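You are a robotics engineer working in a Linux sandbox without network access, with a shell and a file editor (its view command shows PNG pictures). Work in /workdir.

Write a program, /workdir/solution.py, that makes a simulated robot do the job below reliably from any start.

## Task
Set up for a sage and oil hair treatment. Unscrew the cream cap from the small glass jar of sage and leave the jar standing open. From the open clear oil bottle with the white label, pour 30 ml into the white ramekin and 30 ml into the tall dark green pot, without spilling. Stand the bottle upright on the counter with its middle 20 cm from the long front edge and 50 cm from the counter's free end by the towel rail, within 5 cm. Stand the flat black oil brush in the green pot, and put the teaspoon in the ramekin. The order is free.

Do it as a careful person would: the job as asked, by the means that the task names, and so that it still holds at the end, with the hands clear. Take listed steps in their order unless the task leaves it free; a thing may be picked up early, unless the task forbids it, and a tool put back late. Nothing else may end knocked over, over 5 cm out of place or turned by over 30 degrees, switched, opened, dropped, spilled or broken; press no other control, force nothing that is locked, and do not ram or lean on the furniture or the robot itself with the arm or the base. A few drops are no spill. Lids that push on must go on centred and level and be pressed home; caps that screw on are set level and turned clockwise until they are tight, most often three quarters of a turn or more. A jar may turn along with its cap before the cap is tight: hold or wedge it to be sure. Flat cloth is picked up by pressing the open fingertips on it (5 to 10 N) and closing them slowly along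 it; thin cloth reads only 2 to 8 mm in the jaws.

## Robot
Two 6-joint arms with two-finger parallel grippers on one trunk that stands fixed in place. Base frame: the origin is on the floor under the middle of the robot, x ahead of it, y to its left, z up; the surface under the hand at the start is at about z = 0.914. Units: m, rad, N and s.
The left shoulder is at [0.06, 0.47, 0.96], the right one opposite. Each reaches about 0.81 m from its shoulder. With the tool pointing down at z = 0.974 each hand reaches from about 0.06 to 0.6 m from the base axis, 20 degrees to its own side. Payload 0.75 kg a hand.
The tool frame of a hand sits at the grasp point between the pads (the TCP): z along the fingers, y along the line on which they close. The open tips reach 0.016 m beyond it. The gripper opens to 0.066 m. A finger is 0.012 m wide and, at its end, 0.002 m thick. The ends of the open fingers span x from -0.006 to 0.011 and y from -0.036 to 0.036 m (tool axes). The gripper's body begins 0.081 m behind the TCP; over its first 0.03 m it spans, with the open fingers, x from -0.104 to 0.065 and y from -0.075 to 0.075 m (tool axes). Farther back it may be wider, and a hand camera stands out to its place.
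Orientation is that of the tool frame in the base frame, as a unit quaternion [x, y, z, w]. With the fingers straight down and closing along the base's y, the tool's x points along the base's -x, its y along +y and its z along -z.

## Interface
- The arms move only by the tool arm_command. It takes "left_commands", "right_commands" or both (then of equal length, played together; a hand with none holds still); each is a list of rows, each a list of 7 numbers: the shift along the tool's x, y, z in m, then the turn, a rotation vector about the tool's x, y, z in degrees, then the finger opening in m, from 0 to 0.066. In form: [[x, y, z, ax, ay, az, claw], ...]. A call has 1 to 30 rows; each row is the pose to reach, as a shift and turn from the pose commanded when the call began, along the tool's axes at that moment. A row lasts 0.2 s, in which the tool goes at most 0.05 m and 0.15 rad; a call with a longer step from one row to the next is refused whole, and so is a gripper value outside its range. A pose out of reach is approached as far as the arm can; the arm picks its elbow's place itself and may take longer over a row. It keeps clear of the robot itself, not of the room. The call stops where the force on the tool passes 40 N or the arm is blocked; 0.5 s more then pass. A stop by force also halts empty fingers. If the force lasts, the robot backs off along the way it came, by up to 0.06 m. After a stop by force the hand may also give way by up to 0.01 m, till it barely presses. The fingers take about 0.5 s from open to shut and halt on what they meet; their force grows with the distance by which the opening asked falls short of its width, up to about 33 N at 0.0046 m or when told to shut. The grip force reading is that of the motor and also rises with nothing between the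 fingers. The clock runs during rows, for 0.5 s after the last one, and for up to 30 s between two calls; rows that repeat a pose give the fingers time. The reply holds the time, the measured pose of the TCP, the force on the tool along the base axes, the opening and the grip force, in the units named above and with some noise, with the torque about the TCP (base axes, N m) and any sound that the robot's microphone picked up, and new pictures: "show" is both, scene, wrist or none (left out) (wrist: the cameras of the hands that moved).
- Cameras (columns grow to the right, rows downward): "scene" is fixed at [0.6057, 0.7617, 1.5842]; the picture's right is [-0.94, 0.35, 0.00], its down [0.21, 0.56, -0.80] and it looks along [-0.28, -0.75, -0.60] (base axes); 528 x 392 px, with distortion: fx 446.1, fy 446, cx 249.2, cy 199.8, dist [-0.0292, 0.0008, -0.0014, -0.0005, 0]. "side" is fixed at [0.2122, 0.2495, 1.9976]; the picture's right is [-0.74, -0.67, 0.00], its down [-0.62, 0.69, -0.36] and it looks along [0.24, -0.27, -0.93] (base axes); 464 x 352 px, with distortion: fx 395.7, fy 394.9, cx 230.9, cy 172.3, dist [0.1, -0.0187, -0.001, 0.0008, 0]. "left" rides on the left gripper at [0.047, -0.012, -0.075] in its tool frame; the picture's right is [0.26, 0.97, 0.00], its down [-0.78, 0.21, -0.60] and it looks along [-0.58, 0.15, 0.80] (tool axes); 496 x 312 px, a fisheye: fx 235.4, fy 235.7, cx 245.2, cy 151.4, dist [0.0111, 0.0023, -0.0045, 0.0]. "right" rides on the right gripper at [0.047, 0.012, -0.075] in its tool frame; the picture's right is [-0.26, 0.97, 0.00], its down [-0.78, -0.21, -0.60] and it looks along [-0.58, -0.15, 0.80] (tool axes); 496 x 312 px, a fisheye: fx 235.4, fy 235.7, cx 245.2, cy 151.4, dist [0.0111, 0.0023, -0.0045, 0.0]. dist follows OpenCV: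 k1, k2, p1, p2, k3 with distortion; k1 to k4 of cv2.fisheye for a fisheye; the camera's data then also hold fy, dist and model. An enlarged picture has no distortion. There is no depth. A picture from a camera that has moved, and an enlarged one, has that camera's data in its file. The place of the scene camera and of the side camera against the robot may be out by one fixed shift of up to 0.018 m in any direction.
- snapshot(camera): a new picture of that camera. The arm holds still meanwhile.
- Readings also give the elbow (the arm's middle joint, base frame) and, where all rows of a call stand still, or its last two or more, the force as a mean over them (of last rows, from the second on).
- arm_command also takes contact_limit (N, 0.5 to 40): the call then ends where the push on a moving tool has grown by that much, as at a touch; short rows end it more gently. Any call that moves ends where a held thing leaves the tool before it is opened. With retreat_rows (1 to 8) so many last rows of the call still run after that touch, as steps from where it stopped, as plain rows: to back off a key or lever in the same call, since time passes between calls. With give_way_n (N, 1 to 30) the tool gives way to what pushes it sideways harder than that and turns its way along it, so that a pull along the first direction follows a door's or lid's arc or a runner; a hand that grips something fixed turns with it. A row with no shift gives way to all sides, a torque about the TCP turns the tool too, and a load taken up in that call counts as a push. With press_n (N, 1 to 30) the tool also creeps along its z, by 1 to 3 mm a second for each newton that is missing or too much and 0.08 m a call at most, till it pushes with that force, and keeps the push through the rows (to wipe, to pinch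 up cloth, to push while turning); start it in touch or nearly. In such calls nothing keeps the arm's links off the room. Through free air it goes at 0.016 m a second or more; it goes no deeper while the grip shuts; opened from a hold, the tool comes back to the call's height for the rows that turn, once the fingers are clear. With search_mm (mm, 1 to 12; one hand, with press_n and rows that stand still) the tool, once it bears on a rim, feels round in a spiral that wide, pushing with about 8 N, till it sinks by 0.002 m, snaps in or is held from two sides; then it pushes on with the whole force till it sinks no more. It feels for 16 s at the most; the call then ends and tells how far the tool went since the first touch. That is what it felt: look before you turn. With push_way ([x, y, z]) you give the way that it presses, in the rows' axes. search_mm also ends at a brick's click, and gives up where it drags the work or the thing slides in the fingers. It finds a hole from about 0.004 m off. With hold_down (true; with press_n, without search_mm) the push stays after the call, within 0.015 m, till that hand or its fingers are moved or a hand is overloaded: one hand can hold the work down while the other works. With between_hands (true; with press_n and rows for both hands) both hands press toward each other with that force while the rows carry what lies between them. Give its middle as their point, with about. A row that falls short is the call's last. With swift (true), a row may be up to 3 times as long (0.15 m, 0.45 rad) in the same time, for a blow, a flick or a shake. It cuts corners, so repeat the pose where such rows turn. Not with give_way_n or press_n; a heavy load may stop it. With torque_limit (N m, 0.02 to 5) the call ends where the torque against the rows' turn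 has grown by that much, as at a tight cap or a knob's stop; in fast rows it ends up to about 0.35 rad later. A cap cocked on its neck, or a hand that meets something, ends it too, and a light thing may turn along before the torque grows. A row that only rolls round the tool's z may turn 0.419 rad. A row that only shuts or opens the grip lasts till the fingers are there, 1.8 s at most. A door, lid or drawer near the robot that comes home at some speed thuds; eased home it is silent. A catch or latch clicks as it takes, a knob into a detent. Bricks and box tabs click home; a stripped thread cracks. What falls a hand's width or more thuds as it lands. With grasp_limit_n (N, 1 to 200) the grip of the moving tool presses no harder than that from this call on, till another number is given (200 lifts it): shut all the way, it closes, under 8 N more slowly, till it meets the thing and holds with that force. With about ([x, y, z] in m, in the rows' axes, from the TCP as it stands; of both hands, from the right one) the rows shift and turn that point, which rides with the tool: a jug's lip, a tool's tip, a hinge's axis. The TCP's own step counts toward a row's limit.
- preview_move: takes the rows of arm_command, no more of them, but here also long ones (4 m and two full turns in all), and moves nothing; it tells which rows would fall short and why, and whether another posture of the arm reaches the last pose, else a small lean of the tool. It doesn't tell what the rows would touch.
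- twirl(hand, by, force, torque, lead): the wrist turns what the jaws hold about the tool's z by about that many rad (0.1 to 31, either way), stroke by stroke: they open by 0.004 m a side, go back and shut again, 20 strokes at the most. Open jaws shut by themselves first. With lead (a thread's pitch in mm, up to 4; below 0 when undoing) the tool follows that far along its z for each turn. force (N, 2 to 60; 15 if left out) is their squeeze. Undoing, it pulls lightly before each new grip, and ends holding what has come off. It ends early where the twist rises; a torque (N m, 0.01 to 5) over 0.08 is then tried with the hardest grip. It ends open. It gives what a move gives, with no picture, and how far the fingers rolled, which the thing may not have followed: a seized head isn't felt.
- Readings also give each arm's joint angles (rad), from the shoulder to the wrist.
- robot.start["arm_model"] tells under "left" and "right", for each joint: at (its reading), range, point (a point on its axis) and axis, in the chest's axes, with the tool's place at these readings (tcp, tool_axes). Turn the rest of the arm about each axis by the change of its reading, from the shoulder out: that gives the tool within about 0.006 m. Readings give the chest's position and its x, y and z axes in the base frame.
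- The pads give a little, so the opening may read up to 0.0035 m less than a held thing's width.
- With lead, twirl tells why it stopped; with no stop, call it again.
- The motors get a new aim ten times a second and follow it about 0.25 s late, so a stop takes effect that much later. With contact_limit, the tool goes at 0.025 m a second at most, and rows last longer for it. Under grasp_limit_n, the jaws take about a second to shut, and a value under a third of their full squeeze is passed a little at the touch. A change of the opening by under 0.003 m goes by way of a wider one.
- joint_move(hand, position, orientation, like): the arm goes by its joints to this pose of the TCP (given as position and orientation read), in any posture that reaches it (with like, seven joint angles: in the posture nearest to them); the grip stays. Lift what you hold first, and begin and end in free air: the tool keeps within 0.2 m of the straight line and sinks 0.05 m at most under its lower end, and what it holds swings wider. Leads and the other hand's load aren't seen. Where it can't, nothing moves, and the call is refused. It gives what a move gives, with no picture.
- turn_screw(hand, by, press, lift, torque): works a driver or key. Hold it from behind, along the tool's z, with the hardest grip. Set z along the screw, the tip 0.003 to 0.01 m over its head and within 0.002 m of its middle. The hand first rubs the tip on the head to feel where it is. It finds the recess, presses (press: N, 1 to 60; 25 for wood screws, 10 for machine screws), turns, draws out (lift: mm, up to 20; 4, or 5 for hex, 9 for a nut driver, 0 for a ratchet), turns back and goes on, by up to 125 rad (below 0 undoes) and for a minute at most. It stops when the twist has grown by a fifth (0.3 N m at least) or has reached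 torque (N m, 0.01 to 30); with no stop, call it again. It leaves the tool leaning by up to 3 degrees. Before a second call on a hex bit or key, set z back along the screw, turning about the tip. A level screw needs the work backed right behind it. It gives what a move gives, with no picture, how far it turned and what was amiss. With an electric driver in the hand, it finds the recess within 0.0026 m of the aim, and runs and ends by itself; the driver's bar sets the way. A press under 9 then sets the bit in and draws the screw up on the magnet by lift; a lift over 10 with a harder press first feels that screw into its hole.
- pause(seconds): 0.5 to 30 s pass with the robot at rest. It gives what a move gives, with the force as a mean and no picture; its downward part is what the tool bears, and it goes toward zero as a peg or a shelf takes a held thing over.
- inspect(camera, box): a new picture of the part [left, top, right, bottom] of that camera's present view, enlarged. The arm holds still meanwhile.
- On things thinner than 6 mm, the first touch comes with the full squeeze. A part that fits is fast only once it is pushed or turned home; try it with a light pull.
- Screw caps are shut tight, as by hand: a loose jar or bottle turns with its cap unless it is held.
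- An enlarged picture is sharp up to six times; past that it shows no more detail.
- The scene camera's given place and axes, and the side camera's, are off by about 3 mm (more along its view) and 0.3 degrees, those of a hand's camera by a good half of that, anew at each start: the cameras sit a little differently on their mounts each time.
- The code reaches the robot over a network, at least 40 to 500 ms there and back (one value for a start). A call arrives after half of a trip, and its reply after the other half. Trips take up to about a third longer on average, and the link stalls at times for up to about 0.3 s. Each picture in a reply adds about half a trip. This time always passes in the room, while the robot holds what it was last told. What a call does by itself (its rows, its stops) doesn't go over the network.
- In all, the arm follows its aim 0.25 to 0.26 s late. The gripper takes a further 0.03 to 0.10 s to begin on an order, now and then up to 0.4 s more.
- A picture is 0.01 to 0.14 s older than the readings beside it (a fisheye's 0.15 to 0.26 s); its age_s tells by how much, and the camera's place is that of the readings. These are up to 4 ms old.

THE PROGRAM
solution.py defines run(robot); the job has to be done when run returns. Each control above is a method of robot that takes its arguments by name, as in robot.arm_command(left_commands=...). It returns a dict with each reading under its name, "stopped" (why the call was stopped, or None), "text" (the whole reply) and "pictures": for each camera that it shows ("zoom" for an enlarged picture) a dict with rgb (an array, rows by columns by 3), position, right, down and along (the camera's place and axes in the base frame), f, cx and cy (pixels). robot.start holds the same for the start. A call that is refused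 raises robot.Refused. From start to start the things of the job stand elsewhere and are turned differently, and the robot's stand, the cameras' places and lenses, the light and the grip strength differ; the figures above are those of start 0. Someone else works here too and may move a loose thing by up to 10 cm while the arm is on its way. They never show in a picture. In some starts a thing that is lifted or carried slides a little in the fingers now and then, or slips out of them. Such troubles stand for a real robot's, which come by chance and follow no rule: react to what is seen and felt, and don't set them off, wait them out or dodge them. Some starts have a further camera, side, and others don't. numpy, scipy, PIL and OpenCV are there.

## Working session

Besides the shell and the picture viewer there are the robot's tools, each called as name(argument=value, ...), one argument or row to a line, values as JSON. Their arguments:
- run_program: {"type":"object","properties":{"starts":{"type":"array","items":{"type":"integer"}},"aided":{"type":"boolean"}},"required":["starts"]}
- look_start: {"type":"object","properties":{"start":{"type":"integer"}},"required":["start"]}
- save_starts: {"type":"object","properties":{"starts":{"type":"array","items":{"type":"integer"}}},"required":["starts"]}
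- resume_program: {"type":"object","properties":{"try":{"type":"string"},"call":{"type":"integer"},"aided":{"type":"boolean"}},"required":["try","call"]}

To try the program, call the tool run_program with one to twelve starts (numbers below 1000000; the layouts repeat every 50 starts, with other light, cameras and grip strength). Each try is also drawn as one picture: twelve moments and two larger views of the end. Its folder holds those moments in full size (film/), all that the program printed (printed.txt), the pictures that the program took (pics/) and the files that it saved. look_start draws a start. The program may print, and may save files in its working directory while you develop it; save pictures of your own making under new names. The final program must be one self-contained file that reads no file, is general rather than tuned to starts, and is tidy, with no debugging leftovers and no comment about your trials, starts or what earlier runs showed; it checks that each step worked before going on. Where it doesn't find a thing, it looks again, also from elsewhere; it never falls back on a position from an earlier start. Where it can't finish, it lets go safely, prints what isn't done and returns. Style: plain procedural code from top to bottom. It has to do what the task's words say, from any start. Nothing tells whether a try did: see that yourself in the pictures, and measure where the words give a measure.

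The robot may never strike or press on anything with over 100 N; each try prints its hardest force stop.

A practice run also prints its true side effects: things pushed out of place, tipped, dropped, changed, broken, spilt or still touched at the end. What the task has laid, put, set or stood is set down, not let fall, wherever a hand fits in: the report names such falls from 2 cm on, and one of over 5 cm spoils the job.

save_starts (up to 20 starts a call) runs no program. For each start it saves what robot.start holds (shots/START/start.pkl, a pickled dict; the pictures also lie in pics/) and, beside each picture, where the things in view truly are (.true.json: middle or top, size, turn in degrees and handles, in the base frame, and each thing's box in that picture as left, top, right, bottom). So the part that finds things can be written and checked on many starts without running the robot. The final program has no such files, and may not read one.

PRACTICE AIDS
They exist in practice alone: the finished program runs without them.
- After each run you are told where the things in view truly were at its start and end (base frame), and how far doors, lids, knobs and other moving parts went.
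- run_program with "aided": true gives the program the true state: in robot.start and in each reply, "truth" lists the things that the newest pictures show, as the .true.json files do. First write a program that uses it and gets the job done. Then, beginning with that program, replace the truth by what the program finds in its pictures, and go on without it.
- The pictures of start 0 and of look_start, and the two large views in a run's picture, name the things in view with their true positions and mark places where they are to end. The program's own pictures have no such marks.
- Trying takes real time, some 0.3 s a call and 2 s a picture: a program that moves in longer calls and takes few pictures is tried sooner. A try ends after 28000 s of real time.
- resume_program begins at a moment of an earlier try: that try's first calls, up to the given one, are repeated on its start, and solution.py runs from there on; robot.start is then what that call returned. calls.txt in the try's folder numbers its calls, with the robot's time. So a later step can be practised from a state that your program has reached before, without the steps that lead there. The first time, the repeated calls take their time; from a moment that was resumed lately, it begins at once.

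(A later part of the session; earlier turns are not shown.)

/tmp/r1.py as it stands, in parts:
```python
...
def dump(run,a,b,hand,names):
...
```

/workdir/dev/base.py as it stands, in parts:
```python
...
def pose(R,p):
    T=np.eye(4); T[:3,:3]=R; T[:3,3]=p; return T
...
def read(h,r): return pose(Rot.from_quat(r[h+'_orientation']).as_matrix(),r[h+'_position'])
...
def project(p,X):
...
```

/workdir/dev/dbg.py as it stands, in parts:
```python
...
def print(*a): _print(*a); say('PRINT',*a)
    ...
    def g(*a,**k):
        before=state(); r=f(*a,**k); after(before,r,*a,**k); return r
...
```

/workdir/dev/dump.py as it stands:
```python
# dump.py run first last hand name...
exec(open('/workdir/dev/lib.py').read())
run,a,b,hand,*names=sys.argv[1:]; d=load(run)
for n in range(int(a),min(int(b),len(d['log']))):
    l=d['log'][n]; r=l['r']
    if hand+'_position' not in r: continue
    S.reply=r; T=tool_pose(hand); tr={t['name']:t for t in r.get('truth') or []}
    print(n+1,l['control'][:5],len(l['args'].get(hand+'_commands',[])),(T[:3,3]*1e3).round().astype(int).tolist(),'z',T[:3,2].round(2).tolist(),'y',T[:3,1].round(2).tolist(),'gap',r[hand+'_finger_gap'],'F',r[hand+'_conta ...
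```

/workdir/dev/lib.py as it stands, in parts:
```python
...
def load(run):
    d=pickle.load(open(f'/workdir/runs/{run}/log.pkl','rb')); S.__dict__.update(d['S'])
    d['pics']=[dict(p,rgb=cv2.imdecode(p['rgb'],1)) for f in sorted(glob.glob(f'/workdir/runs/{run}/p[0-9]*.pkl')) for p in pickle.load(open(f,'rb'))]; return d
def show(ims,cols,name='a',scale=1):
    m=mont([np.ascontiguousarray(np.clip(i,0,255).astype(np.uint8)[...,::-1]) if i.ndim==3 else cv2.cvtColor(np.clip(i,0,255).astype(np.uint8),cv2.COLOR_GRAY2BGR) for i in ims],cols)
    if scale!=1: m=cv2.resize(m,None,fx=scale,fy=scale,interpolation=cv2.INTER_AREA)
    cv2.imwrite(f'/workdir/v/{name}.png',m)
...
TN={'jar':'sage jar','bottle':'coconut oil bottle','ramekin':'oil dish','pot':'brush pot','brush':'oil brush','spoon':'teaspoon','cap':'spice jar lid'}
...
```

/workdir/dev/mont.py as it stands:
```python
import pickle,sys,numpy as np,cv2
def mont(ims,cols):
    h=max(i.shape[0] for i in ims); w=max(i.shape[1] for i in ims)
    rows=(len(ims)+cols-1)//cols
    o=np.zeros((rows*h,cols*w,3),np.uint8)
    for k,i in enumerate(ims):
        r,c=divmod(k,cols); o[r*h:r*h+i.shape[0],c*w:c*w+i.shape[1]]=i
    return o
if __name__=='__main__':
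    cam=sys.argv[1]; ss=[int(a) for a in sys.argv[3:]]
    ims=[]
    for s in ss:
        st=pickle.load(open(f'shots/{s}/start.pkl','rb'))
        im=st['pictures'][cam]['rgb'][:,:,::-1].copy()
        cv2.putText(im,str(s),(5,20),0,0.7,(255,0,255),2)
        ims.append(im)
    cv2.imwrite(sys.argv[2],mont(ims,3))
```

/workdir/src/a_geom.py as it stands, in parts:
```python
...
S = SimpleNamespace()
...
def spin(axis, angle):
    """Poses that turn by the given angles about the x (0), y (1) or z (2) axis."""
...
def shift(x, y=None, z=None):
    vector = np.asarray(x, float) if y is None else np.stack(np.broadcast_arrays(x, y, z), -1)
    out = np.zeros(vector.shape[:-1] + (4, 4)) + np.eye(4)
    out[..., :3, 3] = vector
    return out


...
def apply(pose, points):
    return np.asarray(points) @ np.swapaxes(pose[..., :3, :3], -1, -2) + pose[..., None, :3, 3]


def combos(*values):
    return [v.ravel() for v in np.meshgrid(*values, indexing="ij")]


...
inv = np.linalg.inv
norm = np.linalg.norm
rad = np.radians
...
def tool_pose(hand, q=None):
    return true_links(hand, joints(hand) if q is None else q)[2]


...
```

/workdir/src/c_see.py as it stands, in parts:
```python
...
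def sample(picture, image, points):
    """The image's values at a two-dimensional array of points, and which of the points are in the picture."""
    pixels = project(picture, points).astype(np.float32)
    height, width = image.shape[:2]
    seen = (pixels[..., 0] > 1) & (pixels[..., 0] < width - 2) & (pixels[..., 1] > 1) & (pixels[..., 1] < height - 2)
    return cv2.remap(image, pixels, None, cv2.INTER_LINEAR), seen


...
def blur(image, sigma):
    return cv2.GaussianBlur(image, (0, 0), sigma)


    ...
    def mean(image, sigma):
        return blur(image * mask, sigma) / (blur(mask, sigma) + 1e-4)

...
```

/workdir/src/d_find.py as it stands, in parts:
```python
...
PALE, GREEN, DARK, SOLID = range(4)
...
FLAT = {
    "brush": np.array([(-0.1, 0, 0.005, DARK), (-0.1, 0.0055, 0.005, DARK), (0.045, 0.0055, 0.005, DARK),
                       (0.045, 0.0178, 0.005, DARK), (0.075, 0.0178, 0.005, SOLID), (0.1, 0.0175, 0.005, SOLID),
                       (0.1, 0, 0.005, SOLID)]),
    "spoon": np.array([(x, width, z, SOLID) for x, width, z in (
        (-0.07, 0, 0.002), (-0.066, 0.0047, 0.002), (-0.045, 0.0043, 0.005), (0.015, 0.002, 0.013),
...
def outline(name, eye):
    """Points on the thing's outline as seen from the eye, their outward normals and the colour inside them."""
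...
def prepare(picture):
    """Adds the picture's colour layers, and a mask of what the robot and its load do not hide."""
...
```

View /workdir/v/a.png

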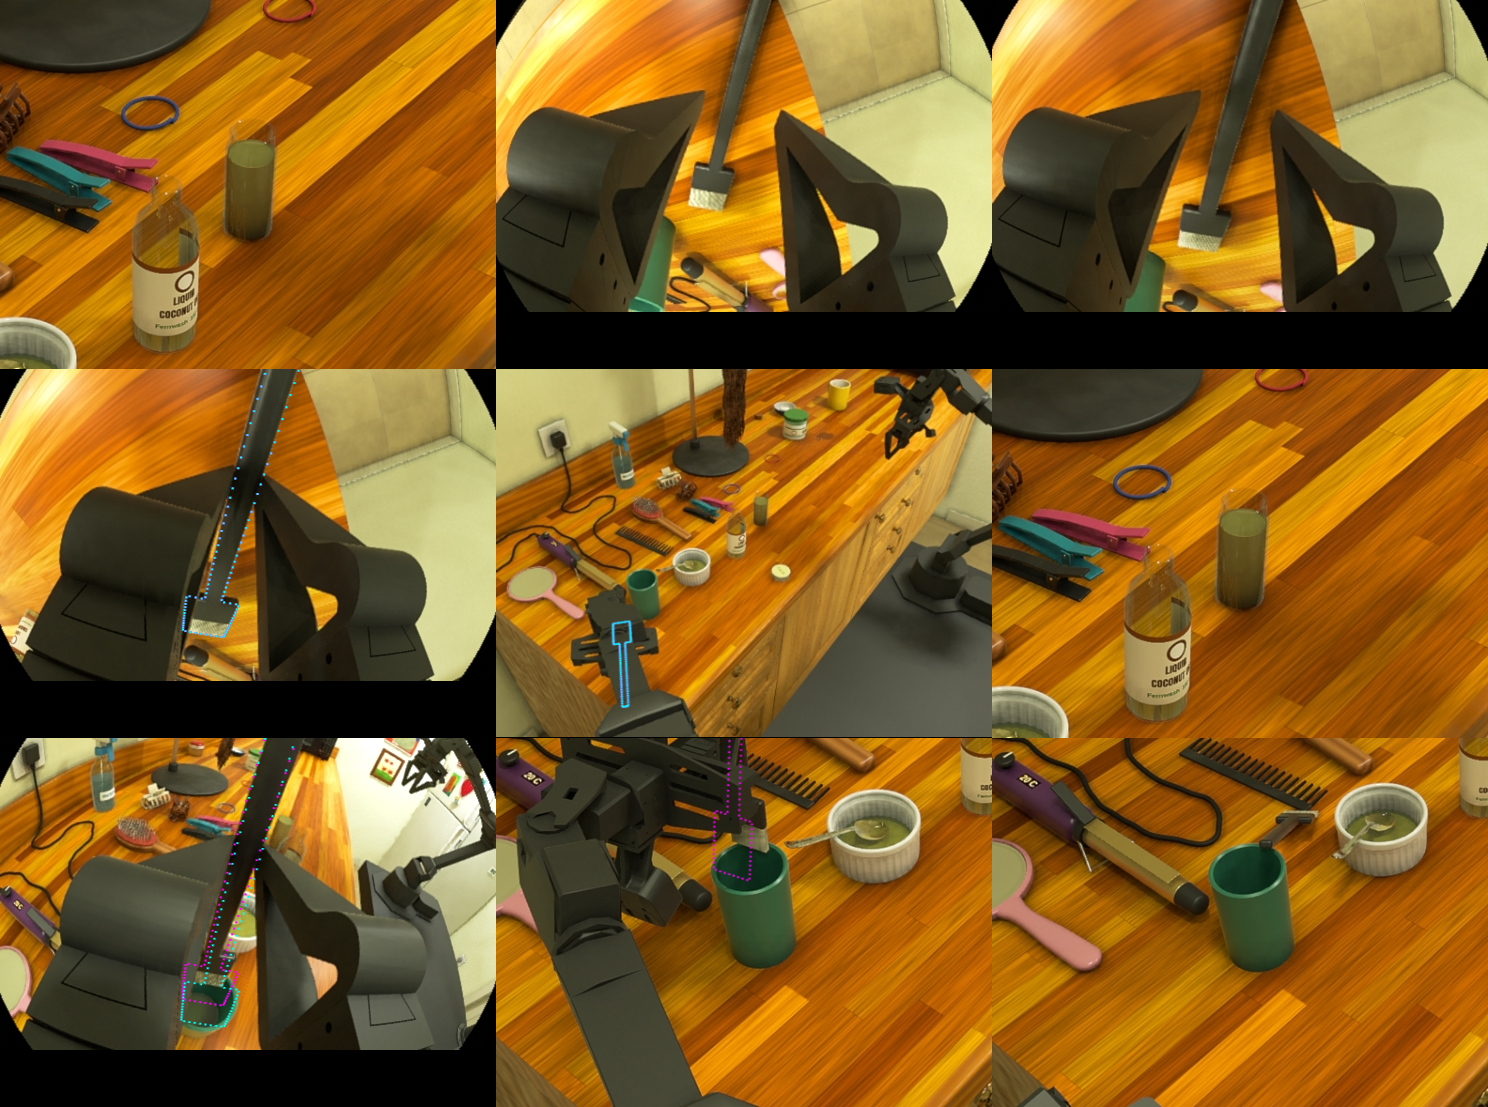

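```bash
cd /workdir && cat > dev/hov.py <<'EOF'
exec(open('/workdir/dev/lib.py').read())
out=[]
for run in sorted(os.listdir('/workdir/runs')):
    if run[:3]<'009' or not os.path.exists(f'/workdir/runs/{run}/log.pkl'): continue
    try: d=load(run)
    except Exception as e: print(run,e); continue
    P=d['pics']
    for k,p in enumerate(P):
        held=p['S']['held']
        if p['camera'] in held and held[p['camera']][0] in FLAT and 'look_in_hand' in p['why']:
            grp=[p]
            for q in P[k+1:k+3]:
                if 'check_place' in q['why'] and q['camera'] in('scene','side'): grp.append(q)
                else: break
            out.append((run,held[p['camera']][0],'lower' in p['why'],[dict(q,rgb=cv2.imencode('.png',q['rgb'])[1]) for q in grp],{k:v for k,v in d['S'].items() if k in('edge','end')}))
pickle.dump(out,open('/workdir/dev/hov.pkl','wb'))
import collections
print(collections.Counter((o[1],o[2],len(o[3])) for o in out))
EOF
time python3 dev/hov.py
```

```text
Counter({('spoon', False, 1): 20, ('brush', False, 1): 17, ('spoon', True, 2): 10, ('brush', True, 2): 10, ('spoon', True, 3): 7, ('brush', True, 3): 7, ('spoon', True, 1): 1})
real	0m13.427s
user	0m12.384s
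sys	0m0.583s
```

```bash
cd /workdir && cat > dev/hv.py <<'EOF'
exec(open('/workdir/dev/lib.py').read())
HOV=pickle.load(open('/workdir/dev/hov.pkl','rb'))
def case(o):
    pics=[]
    for q in o[3]:
        p=dict(q,rgb=cv2.imdecode(q['rgb'],1)); S.__dict__.update(p['S']); pics.append(prepare(p))
    S.__dict__.update(o[3][0]['S']); S.__dict__.update(o[4]); S.held=dict(S.held); S.place=dict(S.place)
    hand=pics[0]['camera']; return hand,pics
def crop(p,c,r,size=200,pts=()):
    u=project(p,c); k=size/2/(p['f']*r/norm(c-p['pose'][:3,3]))
    M=np.array([[k,0,size/2-k*u[0]],[0,k,size/2-k*u[1]]]); im=cv2.warpAffine(p['rgb'],M,(size,size),flags=cv2.INTER_CUBIC)
    for q,col in pts:
        for v in project(p,q).reshape(-1,2):
            w=M@[*v,1]
            if np.abs(w).max()<3000: cv2.circle(im,tuple(int(x) for x in w*16),10,col,-1,cv2.LINE_AA,4)
    return im
EOF
cat > /tmp/a.py <<'EOF'
exec(open('/workdir/dev/hv.py').read())
ims=[]
for o in HOV:
    if o[1]=='brush' and o[2]:
        hand,pics=case(o); pose=tool_pose(hand)@S.held[hand][1]; c=apply(pose,[[.075,0,.005]])[0]
        row=[crop(p,c,.06,165,[(apply(pose,outline('brush',apply(inv(pose),[p['pose'][:3,3]])[0])[0])[::2],(255,0,255))]) for p in pics]
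        row+= [np.zeros_like(row[0])]*(3-len(row))
        cv2.putText(row[0],o[0][1:3]+'_'+o[0][9:],(2,12),0,.45,(255,255,255)); ims+=row
show(ims,9)
EOF
python3 /tmp/a.py
```

```text
(no output)
```

View /workdir/v/a.png

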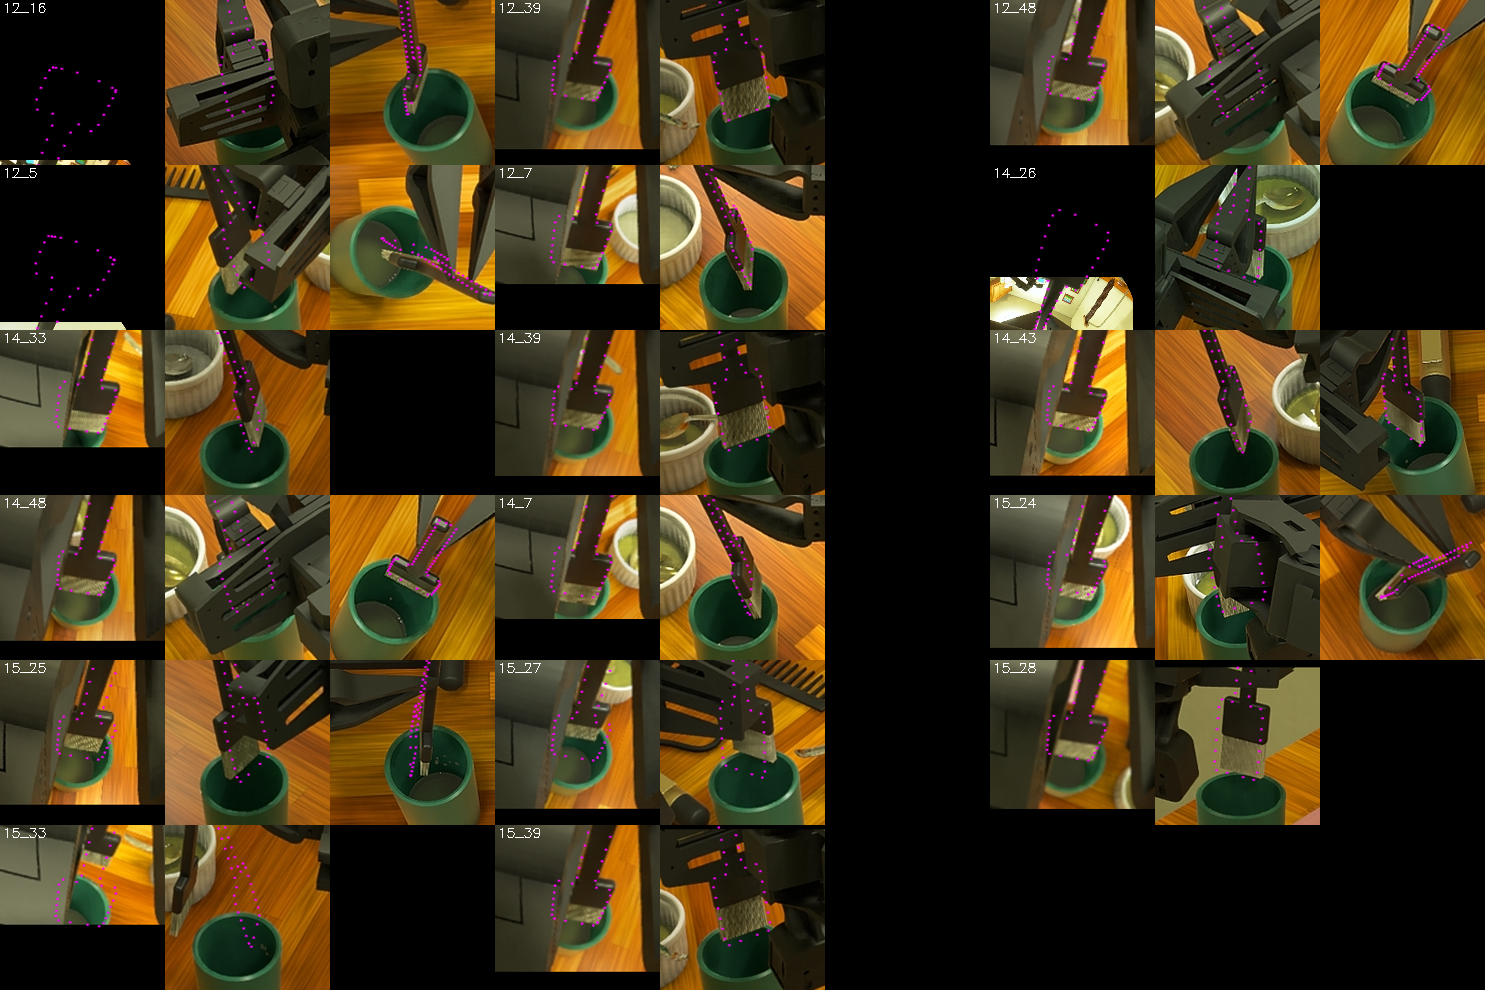

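```bash
cd /workdir && ls runs/015_start33 runs/015_start33/film; cat > /tmp/a.py <<'EOF'
exec(open('/workdir/dev/lib.py').read())
d=load('015_start33')
for i in (126,128,len(d['pics'])-1):
    t=d['pics'][i]['truth']; print(i,{k:(np.round(t[TN[k]]['centre'],3).tolist(),t[TN[k]].get('tilt')) for k in('brush','pot','spoon','ramekin')})
show([cv2.resize(d['pics'][i]['rgb'],(496,372)) for i in (122,126,127,128,130,len(d['pics'])-1)],3)
EOF
python3 /tmp/a.py; tail -12 runs/015_start33/trace.txt | cut -c1-200; python3 dev/dump.py 015_start33 412 428 left brush
```

```text
runs/015_start33:
calls.txt
film
film.png
log.pkl
p00.pkl
p01.pkl
p02.pkl
p03.pkl
p04.pkl
p05.pkl
pics
printed.txt
solution.py
trace.txt

runs/015_start33/film:
00_0s.png
01_52s.png
02_83s.png
03_122s.png
04_186s.png
05_269s.png
06_348s.png
07_438s.png
08_490s.png
09_565s.png
10_620s.png
11_745s.png
126 {'brush': ([0.493, 0.065, 1.123], 98), 'pot': ([0.462, 0.065, 0.964], 0), 'spoon': ([0.59, -0.019, 0.957], 30), 'ramekin': ([0.594, -0.053, 0.937], 0)}
128 {'brush': ([0.498, 0.068, 1.013], 100), 'pot': ([0.462, 0.065, 0.964], 0), 'spoon': ([0.59, -0.019, 0.957], 30), 'ramekin': ([0.594, -0.053, 0.937], 0)}
133 {'brush': ([0.498, 0.068, 1.013], 100), 'pot': ([0.462, 0.065, 0.964], 0), 'spoon': ([0.59, -0.019, 0.957], 30), 'ramekin': ([0.594, -0.053, 0.937], 0)}
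[431 p130 t742] ===== unscrew the jar's cap
[432 p131 t742]    fit cap [131] 0.976 1 d[-0.5, -0.2, 0.0] r[0.0, 0.0, 0.0]
[432 p131 t742] check_place cap d[-0.5, -0.2, 0.0] r[0.0, 0.0, -0.0] true[-3, -3, 0] yaw-36 tilt0/0
[432 p131 t742] ===== put the jar back
[433 p132 t742]    fit open jar [132] 0.618 1 d[0.0, 0.0, 0.0] r[0.0, 0.0, 0.0]
[433 p132 t742]    fit open jar [132] 0.617 1 d[2.2, -0.6, 0.0] r[0.0, 0.0, 0.0]
[433 p132 t742]    fit open jar [132] 0.49 1 d[1.8, 0.8, 0.0] r[0.0, 0.0, 0.0]
[433 p132 t742] check_place open jar d[0.0, 0.0, 0.0] r[0.0, 0.0, 0.0] true[-2, -9, 0] yaw114 tilt0/0
[433 p132 t742] ===== stand the brush in the pot
[434 p133 t742]    fit pot [133] 0.562 0.816 d[0.3, -0.7, 0.0] r[0.0, 0.0, 0.0]
[434 p133 t742] PRINT All done.
real 1598 cpu 63 poured {'ramekin': np.float64(31.231357601004035), 'pot': np.float64(30.210885772192967)}
413 arm_c 8 [525, 133, 965] z [0.22, 0.05, -0.97] y [0.24, -0.97, 0.01] gap 0.0108 F [-13.5, 9.4, -2.8] ([471, 119, 949], -166.0, 0)
418 arm_c 22 [467, 61, 1184] z [0.97, 0.26, 0.02] y [0.26, -0.97, -0.01] gap 0.0109 F [0.3, 0.3, 4.1] ([492, 68, 1119], 12.0, 98)
419 arm_c 1 [467, 60, 1187] z [0.97, 0.25, 0.03] y [0.25, -0.97, 0.01] gap 0.0109 F [-9.1, 17.7, -6.4] ([493, 65, 1123], 5.0, 98)
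422 arm_c 1 [473, 63, 1190] z [0.97, 0.25, 0.04] y [0.25, -0.97, 0.01] gap 0.0109 F [-9.8, 19.8, -5.9] ([500, 68, 1126], 4.0, 99)
423 arm_c 13 [474, 65, 1099] z [0.96, 0.27, 0.04] y [0.27, -0.96, 0.01] gap 0.0109 F [1.1, -3.3, 5.4] ([501, 70, 1036], 5.0, 99)
424 arm_c 1 [474, 64, 1096] z [0.96, 0.26, 0.04] y [0.27, -0.96, 0.0] gap 0.0109 F [3.1, -2.7, 3.6] ([501, 70, 1032], 7.0, 99)
425 arm_c 4 [473, 63, 1084] z [0.96, 0.26, 0.04] y [0.26, -0.97, 0.01] gap 0.0109 F [2.4, -3.0, 4.5] ([500, 68, 1021], 4.0, 99)
426 arm_c 2 [473, 63, 1083] z [0.97, 0.26, 0.04] y [0.26, -0.97, 0.01] gap 0.0341 F [0.5, 1.0, 0.2] ([498, 68, 1013], 5.0, 100)
427 arm_c 10 [406, 44, 1075] z [0.97, 0.26, 0.04] y [0.26, -0.97, -0.0] gap 0.0341 F [6.7, -18.0, -3.0] ([498, 68, 1013], 5.0, 100)
428 arm_c 29 [257, 471, 1181] z [0.25, 0.03, -0.97] y [-0.01, 1.0, 0.03] gap 0.0658 F [7.8, -3.3, 8.9] ([498, 68, 1013], 5.0, 100)
```

View /workdir/v/a.png

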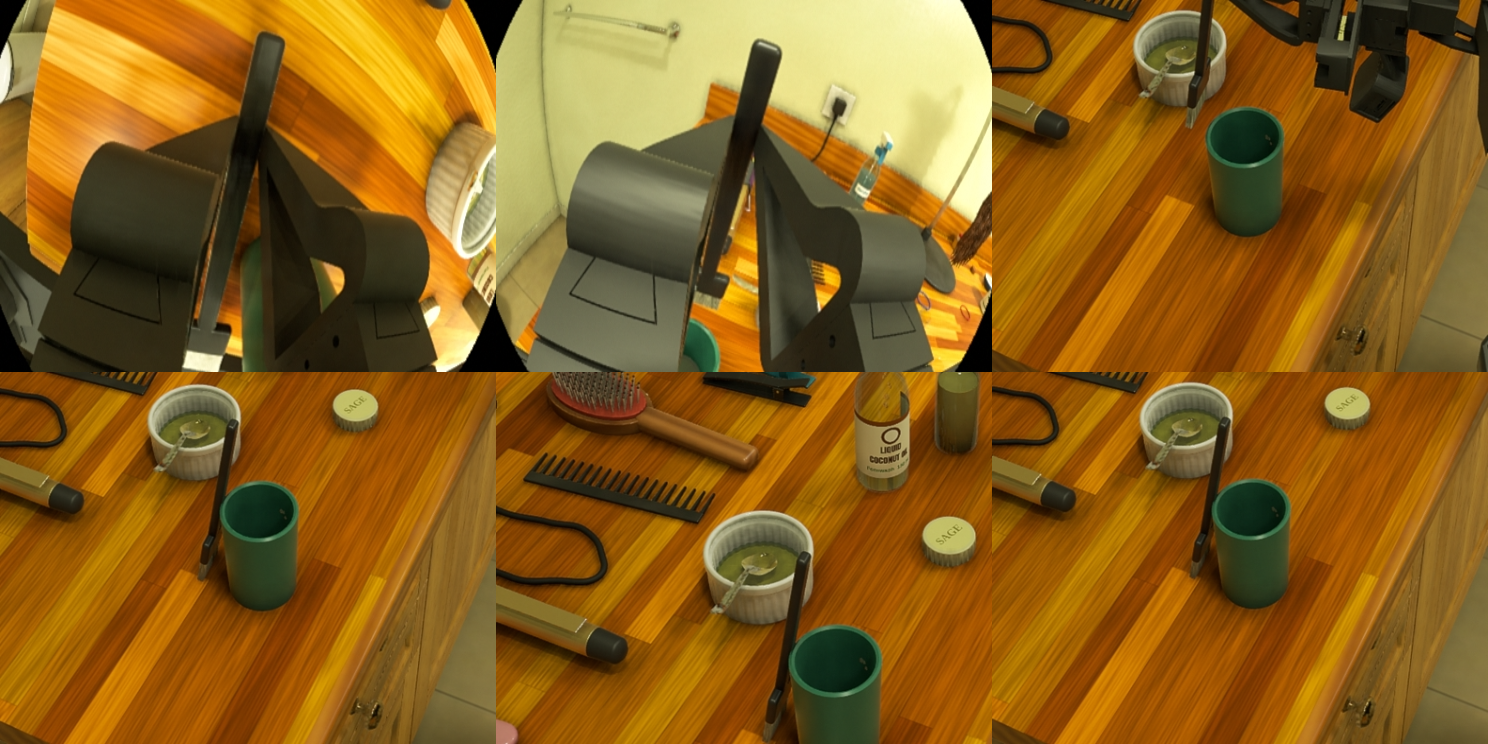

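```bash
cd /workdir
cat > /tmp/a.py <<'EOF'
exec(open('/workdir/dev/hv.py').read())
ims=[]
for o in HOV:
    if o[1]=='brush':
        hand,pics=case(o); p=pics[0]; pose=tool_pose(hand)@S.held[hand][1]; g=S.held[hand][1]
        if g[0,0]>0: continue
        t=p['truth'].get(TN['brush'])
        c=apply(pose,[[.075,0,.005]])[0]
        def col(x0,x1):
            x,y=np.meshgrid(np.linspace(x0,x1,5),np.linspace(-.006,.006,5)); return np.median(sample(p,p['even'],apply(pose,np.stack([x,y,0*x+.008],-1)))[0].reshape(-1,3),0)
        print(o[0],o[2],'ferrule',col(.05,.068).round(2),'bristle',col(.08,.096).round(2),'lean %.0f'%np.degrees(np.arctan2(g[2,0],-g[0,0])),'x %.0f'%(inv(g)[0,3]*1e3), 'tilt %.0f/%s'%(np.degrees(np.arccos(pose[2,2])),t and t['tilt']))
        im=crop(p,c,.06,200); ims.append(im)
        e=p['even']; pale=np.minimum(e[...,0],2.2*e[...,2]); ims.append(crop(dict(p,rgb=np.dstack([np.clip(pale*255,0,255).astype(np.uint8)]*3)),c,.06,200))
show(ims,8,scale=.9)
EOF
python3 /tmp/a.py
```

```text
012_start39 False ferrule [0.33 0.32 0.21] bristle [0.89 0.85 0.54] lean 0 x -40 tilt 0/0
012_start39 True ferrule [0.23 0.19 0.09] bristle [0.54 0.51 0.27] lean 1 x -41 tilt 79/78
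012_start48 False ferrule [0.37 0.36 0.24] bristle [1.19 1.16 0.87] lean 0 x -41 tilt 0/0
012_start48 True ferrule [0.27 0.22 0.12] bristle [0.69 0.65 0.41] lean 0 x -43 tilt 80/79
012_start7 False ferrule [0.28 0.27 0.18] bristle [0.81 0.78 0.51] lean -12 x -38 tilt 1/0
012_start7 True ferrule [0.26 0.18 0.09] bristle [0.53 0.48 0.26] lean -13 x -35 tilt 79/79
014_start33 False ferrule [0.4  0.4  0.28] bristle [1.11 1.08 0.77] lean -12 x -38 tilt 0/0
014_start33 True ferrule [0.25 0.22 0.14] bristle [0.73 0.7  0.44] lean -12 x -37 tilt 79/78
014_start39 False ferrule [0.35 0.33 0.21] bristle [0.9  0.84 0.53] lean 0 x -40 tilt 0/0
014_start39 True ferrule [0.24 0.2  0.09] bristle [0.53 0.5  0.29] lean 1 x -40 tilt 79/78
014_start43 False ferrule [0.36 0.35 0.23] bristle [1.13 1.11 0.86] lean 0 x -39 tilt 0/0
014_start43 True ferrule [0.3  0.22 0.11] bristle [0.63 0.56 0.32] lean 0 x -41 tilt 79/79
014_start48 False ferrule [0.36 0.35 0.24] bristle [1.14 1.1  0.8 ] lean 0 x -38 tilt 0/0
014_start48 True ferrule [0.28 0.22 0.12] bristle [0.68 0.62 0.37] lean 1 x -40 tilt 79/78
014_start7 False ferrule [0.28 0.27 0.17] bristle [0.72 0.7  0.44] lean -12 x -35 tilt 1/0
014_start7 True ferrule [0.27 0.19 0.09] bristle [0.58 0.52 0.28] lean -9 x -37 tilt 80/76
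015_start24 False ferrule [0.39 0.37 0.25] bristle [1.03 0.93 0.68] lean 0 x -41 tilt 0/1
015_start24 True ferrule [0.29 0.22 0.11] bristle [0.69 0.64 0.41] lean 3 x -41 tilt 79/77
015_start25 False ferrule [0.36 0.34 0.21] bristle [0.95 0.88 0.49] lean 0 x -39 tilt 0/0
015_start25 True ferrule [0.41 0.36 0.18] bristle [0.35 0.37 0.19] lean 1 x -39 tilt 79/81
015_start27 False ferrule [0.33 0.33 0.22] bristle [0.85 0.81 0.54] lean 0 x -40 tilt 1/1
015_start27 True ferrule [0.57 0.55 0.34] bristle [0.32 0.35 0.23] lean 0 x -40 tilt 79/87
015_start28 False ferrule [0.39 0.38 0.27] bristle [1.34 1.33 1.04] lean 0 x -39 tilt 0/1
015_start28 True ferrule [0.29 0.24 0.15] bristle [0.86 0.81 0.5 ] lean 0 x -40 tilt 79/78
015_start33 False ferrule [0.37 0.37 0.26] bristle [1.13 1.11 0.93] lean -12 x -62 tilt 1/0
015_start33 True ferrule [0.16 0.39 0.25] bristle [0.3  0.35 0.23] lean -13 x -59 tilt 79/98
015_start39 False ferrule [0.34 0.32 0.21] bristle [0.91 0.84 0.51] lean 0 x -40 tilt 1/1
015_start39 True ferrule [0.26 0.2  0.1 ] bristle [0.5  0.47 0.26] lean 0 x -40 tilt 78/79
```

View /workdir/v/a.png

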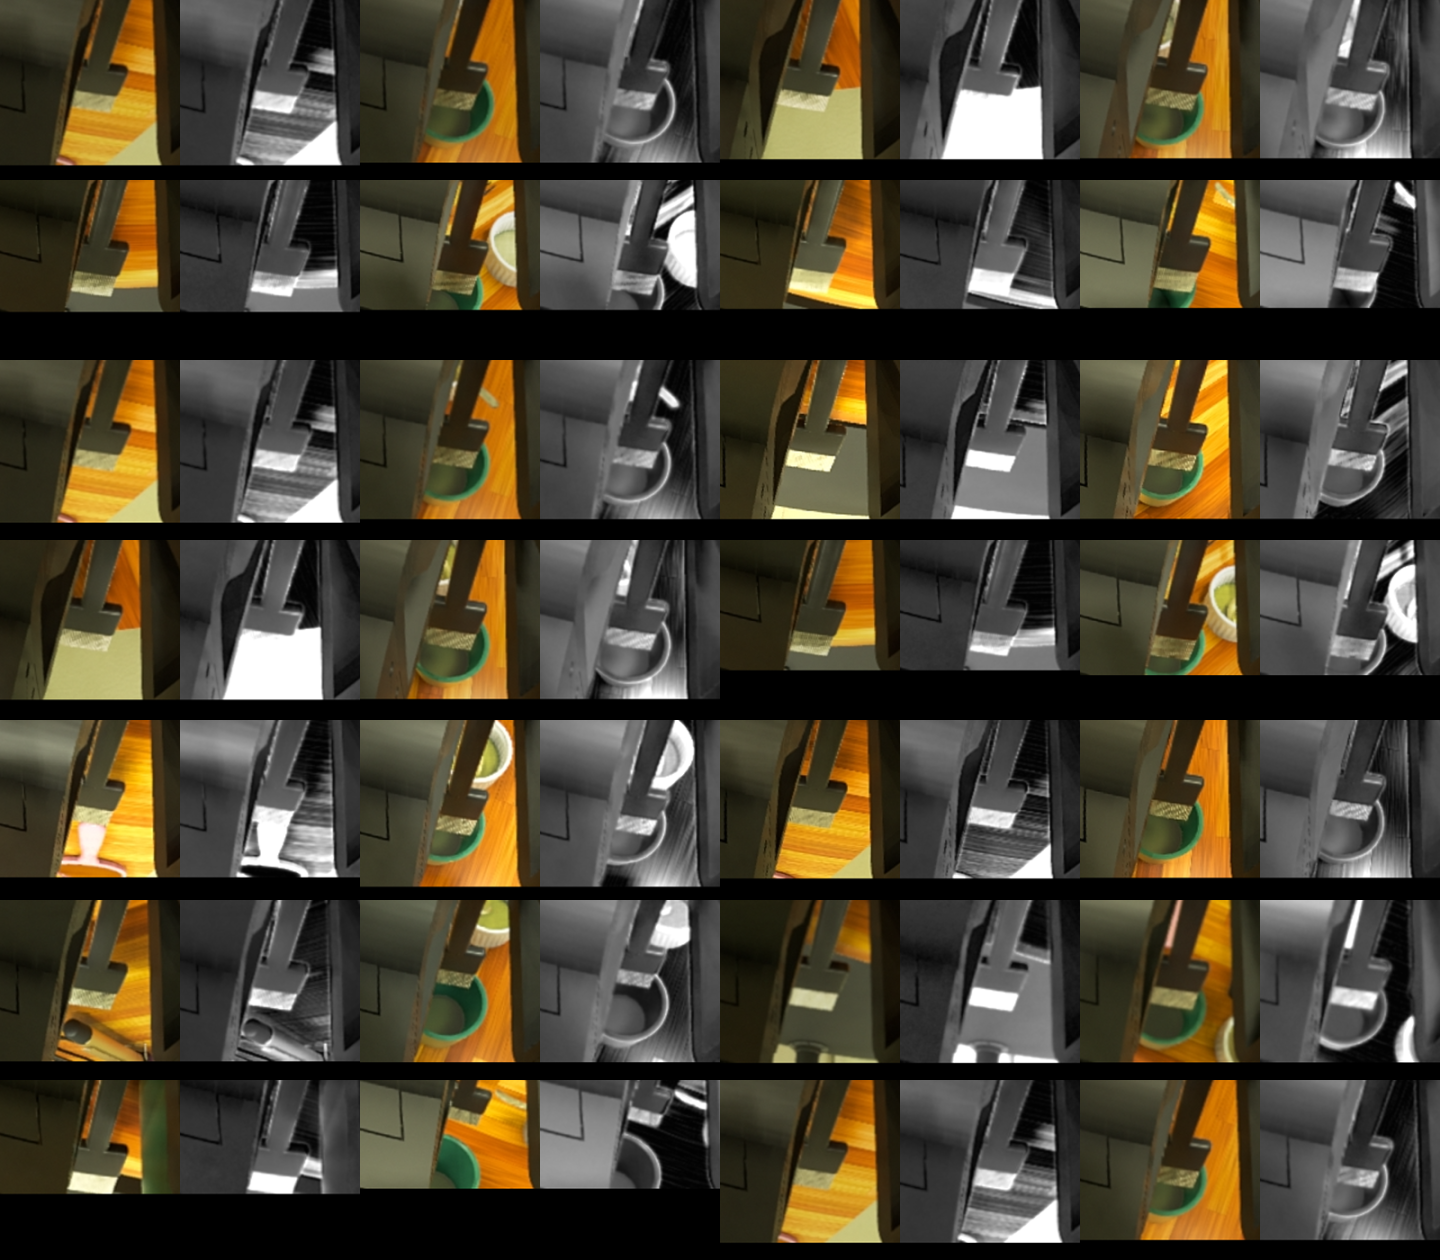

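```bash
cd /workdir && cat > /tmp/bh.py <<'EOF'
def find_bristles(picture, tool, grip):
    """The brush's pose in the tool at which its pale bristles and dark head lie where the picture shows them.

    It may have swung and slid between the pads. Also gives how clearly they show.
    """
    swing, skew, slide = combos(rad(np.arange(-30, 50, 0.5)), rad(np.arange(-3, 3.1, 1)), np.arange(-4, 5) * 0.003)
    pads = shift(0, 0, 0.012)
    grips = pads @ spin(1, swing) @ spin(2, skew) @ inv(pads) @ grip @ shift(slide, 0, 0)
    light = np.log(blur(picture["even"][..., 1], 0.5) + 0.03)

    def at(image, x, y, z):
        return sample(picture, image, apply(tool @ grips, np.stack(np.broadcast_arrays(x, y, z), -1)))[0]

    x, y = combos([0.002, 0.008, 0.016], np.linspace(-0.015, 0.015, 7))
    pale, dark = at(light, 0.079 + x, y, 0.006), at(light, 0.074 - 1.5 * x, y, 0.01)
    colour = at(picture["colours"], 0.079 + x, y, 0.006)
    clearness = (np.clip((pale - dark) / 0.7, -1, 1) * colour[..., SOLID] * (1 - colour[..., GREEN])).mean(1)
    x, y = combos([0.05, 0.06, 0.07, 0.083, 0.093], [-1, 1])
    sides = np.abs(at(light, x, 0.016 * y, 0.007) - at(light, x, 0.02 * y, 0.007))
    score = clearness + 0.3 * np.tanh(sides / 0.4).mean(1) - 0.02 * ((slide / 0.005) ** 2 + (skew / rad(2)) ** 2)
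    return grips[score.argmax()], clearness[score.argmax()], score, swing, slide, skew
EOF
cat > /tmp/a.py <<'EOF'
exec(open('/workdir/dev/hv.py').read()); exec(open('/tmp/bh.py').read())
import time
ims=[]
for o in HOV:
    if o[1]=='brush':
        hand,pics=case(o); p=pics[0]; T=tool_pose(hand); g=S.held[hand][1]
        if g[0,0]>0: continue
        t=p['truth'].get(TN['brush']); t0=time.time()
        G,c,score,swing,slide,skew=find_bristles(p,T,g); b=score.argmax(); pose=T@G
        second=score[np.abs(swing-swing[b])>rad(5)].max()
        print(o[0],int(o[2]),'%.2f score %.2f second %.2f swing %.1f slide %.0f skew %.0f'%(c,score[b],second,np.degrees(swing[b]),slide[b]*1e3,np.degrees(skew[b])),'tilt %.0f->%.0f/%s'%(np.degrees(np.arccos((T@g)[2,2])),np.degrees(np.arccos(pose[2,2])),t and t['tilt']),'%.1fs'%(time.time()-t0), ((apply(pose,[[0,0,.005]])[0]-t['centre'])@T[:3,:3]*1e3).round())
        ims.append(crop(p,apply(pose,[[.075,0,.005]])[0],.05,200,[(apply(pose,outline('brush',apply(inv(pose),[p['pose'][:3,3]])[0])[0]),(255,0,255))]))
show(ims,7)
EOF
python3 /tmp/a.py
```

```text
012_start39 0 0.73 score 0.93 second 0.57 swing 0.0 slide -3 skew 0 tilt 0->0/0 0.0s [ 2.  1. -1.]
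012_start39 1 0.67 score 0.85 second 0.53 swing 2.0 slide 0 skew -1 tilt 79->81/78 0.0s [ 1.  1. -1.]
012_start48 0 0.86 score 1.01 second 0.69 swing -1.0 slide -6 skew 2 tilt 0->1/0 0.0s [ 1.  3. -2.]
012_start48 1 0.78 score 0.94 second 0.57 swing 1.5 slide 0 skew -1 tilt 80->81/79 0.0s [-2. -4. -6.]
012_start7 0 0.82 score 0.95 second 0.64 swing 0.0 slide -3 skew 0 tilt 1->1/0 0.0s [-3. -2. -2.]
012_start7 1 0.75 score 0.86 second 0.60 swing 1.0 slide 0 skew -1 tilt 79->80/79 0.0s [ 6. -1. -4.]
014_start33 0 0.81 score 0.91 second 0.72 swing 1.0 slide -3 skew -2 tilt 0->1/0 0.0s [-5.  1. -1.]
014_start33 1 0.83 score 0.96 second 0.71 swing 2.5 slide 0 skew -1 tilt 79->81/78 0.0s [-4. -0.  1.]
014_start39 0 0.77 score 0.95 second 0.65 swing 1.5 slide 0 skew -2 tilt 0->1/0 0.0s [-3.  3.  1.]
014_start39 1 0.66 score 0.86 second 0.49 swing 2.5 slide 0 skew -1 tilt 79->81/78 0.0s [-2. -0. -3.]
014_start43 0 0.86 score 1.04 second 0.77 swing 1.5 slide 3 skew -1 tilt 0->2/0 0.0s [-11.   6.   2.]
014_start43 1 0.76 score 0.87 second 0.46 swing 0.5 slide -3 skew 0 tilt 79->80/79 0.0s [-2.  9. -1.]
014_start48 0 0.86 score 1.04 second 0.72 swing 0.0 slide -3 skew 1 tilt 0->0/0 0.0s [-4.  3. -0.]
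014_start48 1 0.79 score 1.02 second 0.65 swing 2.5 slide 3 skew -1 tilt 79->82/78 0.0s [-9. -4. -6.]
014_start7 0 0.80 score 0.93 second 0.79 swing 2.0 slide 3 skew 0 tilt 1->3/0 0.0s [-9. -1. -1.]
014_start7 1 0.80 score 0.89 second 0.73 swing 1.0 slide 6 skew -1 tilt 80->81/76 0.0s [-5.  1. -4.]
015_start24 0 0.70 score 0.83 second 0.53 swing 2.0 slide -3 skew -2 tilt 0->2/1 0.0s [ 4.  5. -1.]
015_start24 1 0.63 score 0.78 second 0.42 swing -1.0 slide -3 skew 0 tilt 79->78/77 0.0s [ 4. -1. -6.]
015_start25 0 0.75 score 0.95 second 0.60 swing 0.5 slide -6 skew 1 tilt 0->0/0 0.0s [ 3.  1. -1.]
015_start25 1 0.67 score 0.80 second 0.37 swing 4.0 slide -3 skew 1 tilt 79->83/81 0.0s [ 0.  2. -4.]
015_start27 0 0.72 score 0.97 second 0.59 swing 1.0 slide -3 skew 0 tilt 1->1/1 0.0s [-0.  3.  0.]
015_start27 1 0.52 score 0.73 second 0.38 swing 9.0 slide 0 skew 1 tilt 79->88/87 0.0s [-1. -1. -0.]
015_start28 0 0.91 score 1.08 second 0.66 swing 0.5 slide -6 skew -1 tilt 0->1/1 0.0s [4. 5. 0.]
015_start28 1 0.81 score 1.03 second 0.62 swing 1.5 slide -3 skew -1 tilt 79->80/78 0.0s [0. 1. 4.]
015_start33 0 0.87 score 1.02 second 0.45 swing 1.0 slide 3 skew -1 tilt 1->2/0 0.0s [-9.  0. -2.]
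015_start33 1 0.51 score 0.63 second 0.25 swing 21.0 slide -6 skew 0 tilt 79->100/98 0.0s [10. -3. -5.]
015_start39 0 0.68 score 0.86 second 0.55 swing 1.0 slide -3 skew 0 tilt 1->1/1 0.0s [-1.  3.  0.]
015_start39 1 0.60 score 0.78 second 0.45 swing 2.0 slide -3 skew -1 tilt 78->80/79 0.0s [-1.  2. -1.]
```

View /workdir/v/a.png

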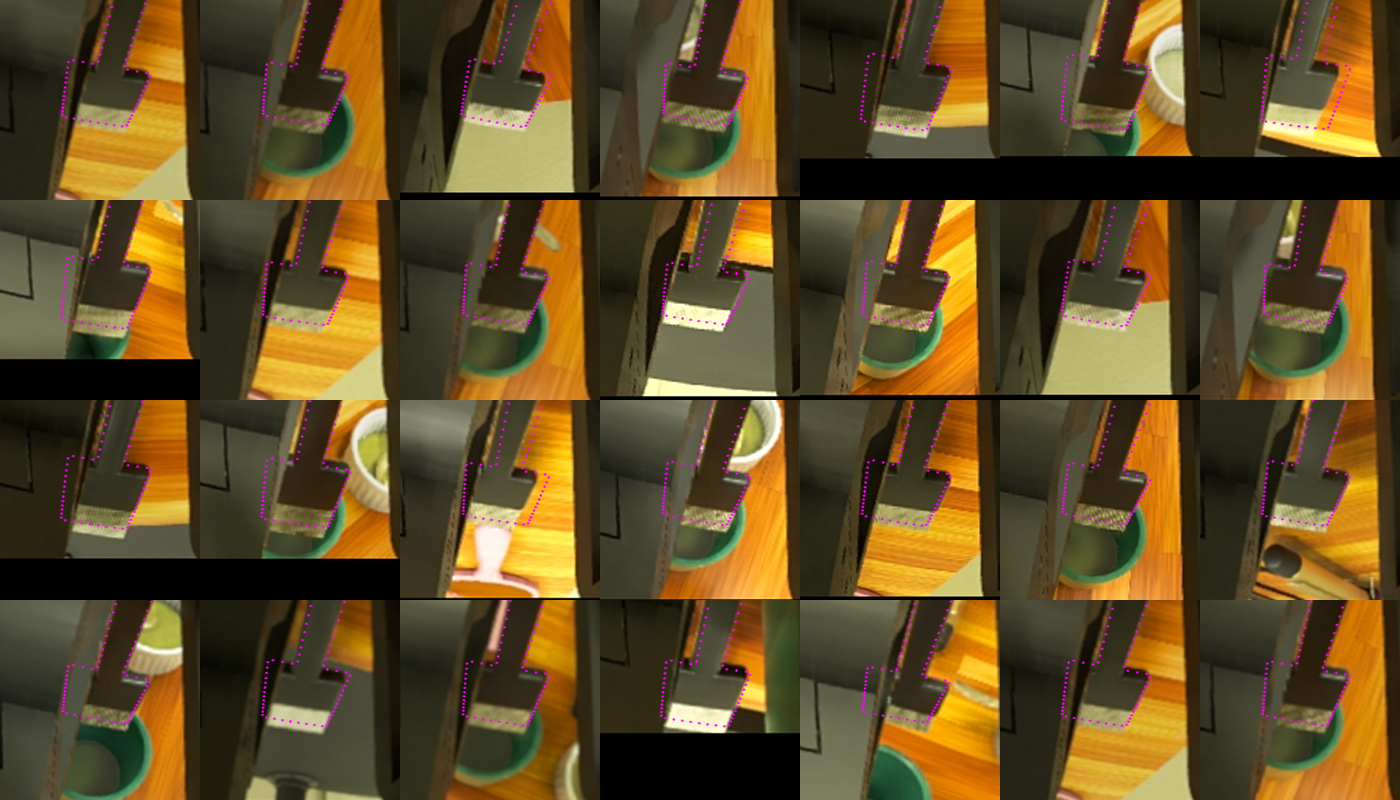

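```bash
cd /workdir && cat > /tmp/bh.py <<'EOF'
def find_bristles(picture, tool, grip, Z=0.005):
    swing, skew, slide = combos(rad(np.arange(-30, 50, 0.5)), rad(np.arange(-2, 2.1, 0.5)), np.arange(-4, 5) * 0.003)
    pads = shift(0, 0, 0.012)
    grips = pads @ spin(1, swing) @ spin(2, skew) @ inv(pads) @ grip @ shift(slide, 0, 0)
    light, side = np.log(picture["even"][..., 1] + 0.03), np.sign((inv(grip) @ picture["mount"])[1, 3])

    def at(image, x, y):
        return sample(picture, image, apply(tool @ grips, np.c_[x, side * y, np.full(len(x), Z)]))[0]

    x, y = combos([0.003, 0.01, 0.018], np.linspace(0, 0.014, 5))
    colour = at(picture["colours"], 0.075 + x, y)
    step = np.clip((at(light, 0.075 + x, y) - at(light, 0.075 - x, y)) / 0.7, -1, 1)
    clearness = (step * colour[..., SOLID] * (1 - colour[..., GREEN])).mean(1)
    x, y = np.array([(0.01, 0.0055), (0.03, 0.0055), (0.05, 0.018), (0.06, 0.018), (0.07, 0.018), (0.09, 0.018)]).T
    edge = np.tanh(np.abs(at(light, x, y + 0.0015) - at(light, x, y - 0.0015)) / 0.5).mean(1)
    score = clearness + 0.3 * edge - 0.02 * ((slide / 0.005) ** 2 + (skew / rad(1.5)) ** 2)
    return grips[score.argmax()], clearness[score.argmax()], score, swing, slide, skew
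EOF
cat > /tmp/a.py <<'EOF'
exec(open('/workdir/dev/hv.py').read()); exec(open('/tmp/bh.py').read())
for Z in (.003,.007,.005):
  ims=[]; rows=[]
  for o in HOV:
    if o[1]=='brush':
        hand,pics=case(o); p=pics[0]; T=tool_pose(hand); g=S.held[hand][1]
        if g[0,0]>0: continue
        t=p['truth'].get(TN['brush'])
        G,c,score,swing,slide,skew=find_bristles(p,T,g,Z); b=score.argmax(); pose=T@G
        second=score[np.abs(swing-swing[b])>rad(5)].max()
        rows.append([o[2],c,score[b]-second,np.degrees(swing[b]),slide[b]*1e3,np.degrees(skew[b]),np.degrees(np.arccos(pose[2,2]))-t['tilt']])
        ims.append(crop(p,apply(pose,[[.075,0,.005]])[0],.05,200,[(apply(pose,outline('brush',apply(inv(pose),[p['pose'][:3,3]])[0])[0]),(255,0,255))]))
  rows=np.array(rows); print(Z); print(' pick',rows[rows[:,0]==0].mean(0).round(2),rows[rows[:,0]==0].std(0).round(2)); print(' hover',rows[rows[:,0]==1].mean(0).round(2),rows[rows[:,0]==1].std(0).round(2),rows[:,1:3].min(0))
show(ims,7)
EOF
python3 /tmp/a.py
```

```text
0.003
 pick [ 0.    0.99  0.32 -1.46  0.   -1.39  1.2 ] [0.   0.01 0.15 0.85 1.6  1.02 1.07]
 hover [ 1.    0.84  0.35  1.04  0.21 -1.61 -0.38] [0.   0.13 0.13 5.63 1.37 0.43 0.89] [0.545  0.0844]
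0.007
 pick [ 0.    0.99  0.35  0.61  0.21 -1.39  0.72] [0.   0.01 0.18 0.85 1.37 1.02 0.5 ]
 hover [ 1.    0.83  0.38  2.86 -0.43 -1.61  1.44] [0.   0.13 0.14 5.76 1.92 0.43 0.86] [0.5403 0.1142]
0.005
 pick [ 0.    0.99  0.35 -0.39  0.21 -1.39  0.59] [0.   0.01 0.17 0.85 1.37 1.02 0.54]
 hover [ 1.    0.83  0.38  1.96 -0.21 -1.61  0.55] [0.   0.13 0.13 5.67 1.78 0.43 0.88] [0.5428 0.094 ]
```

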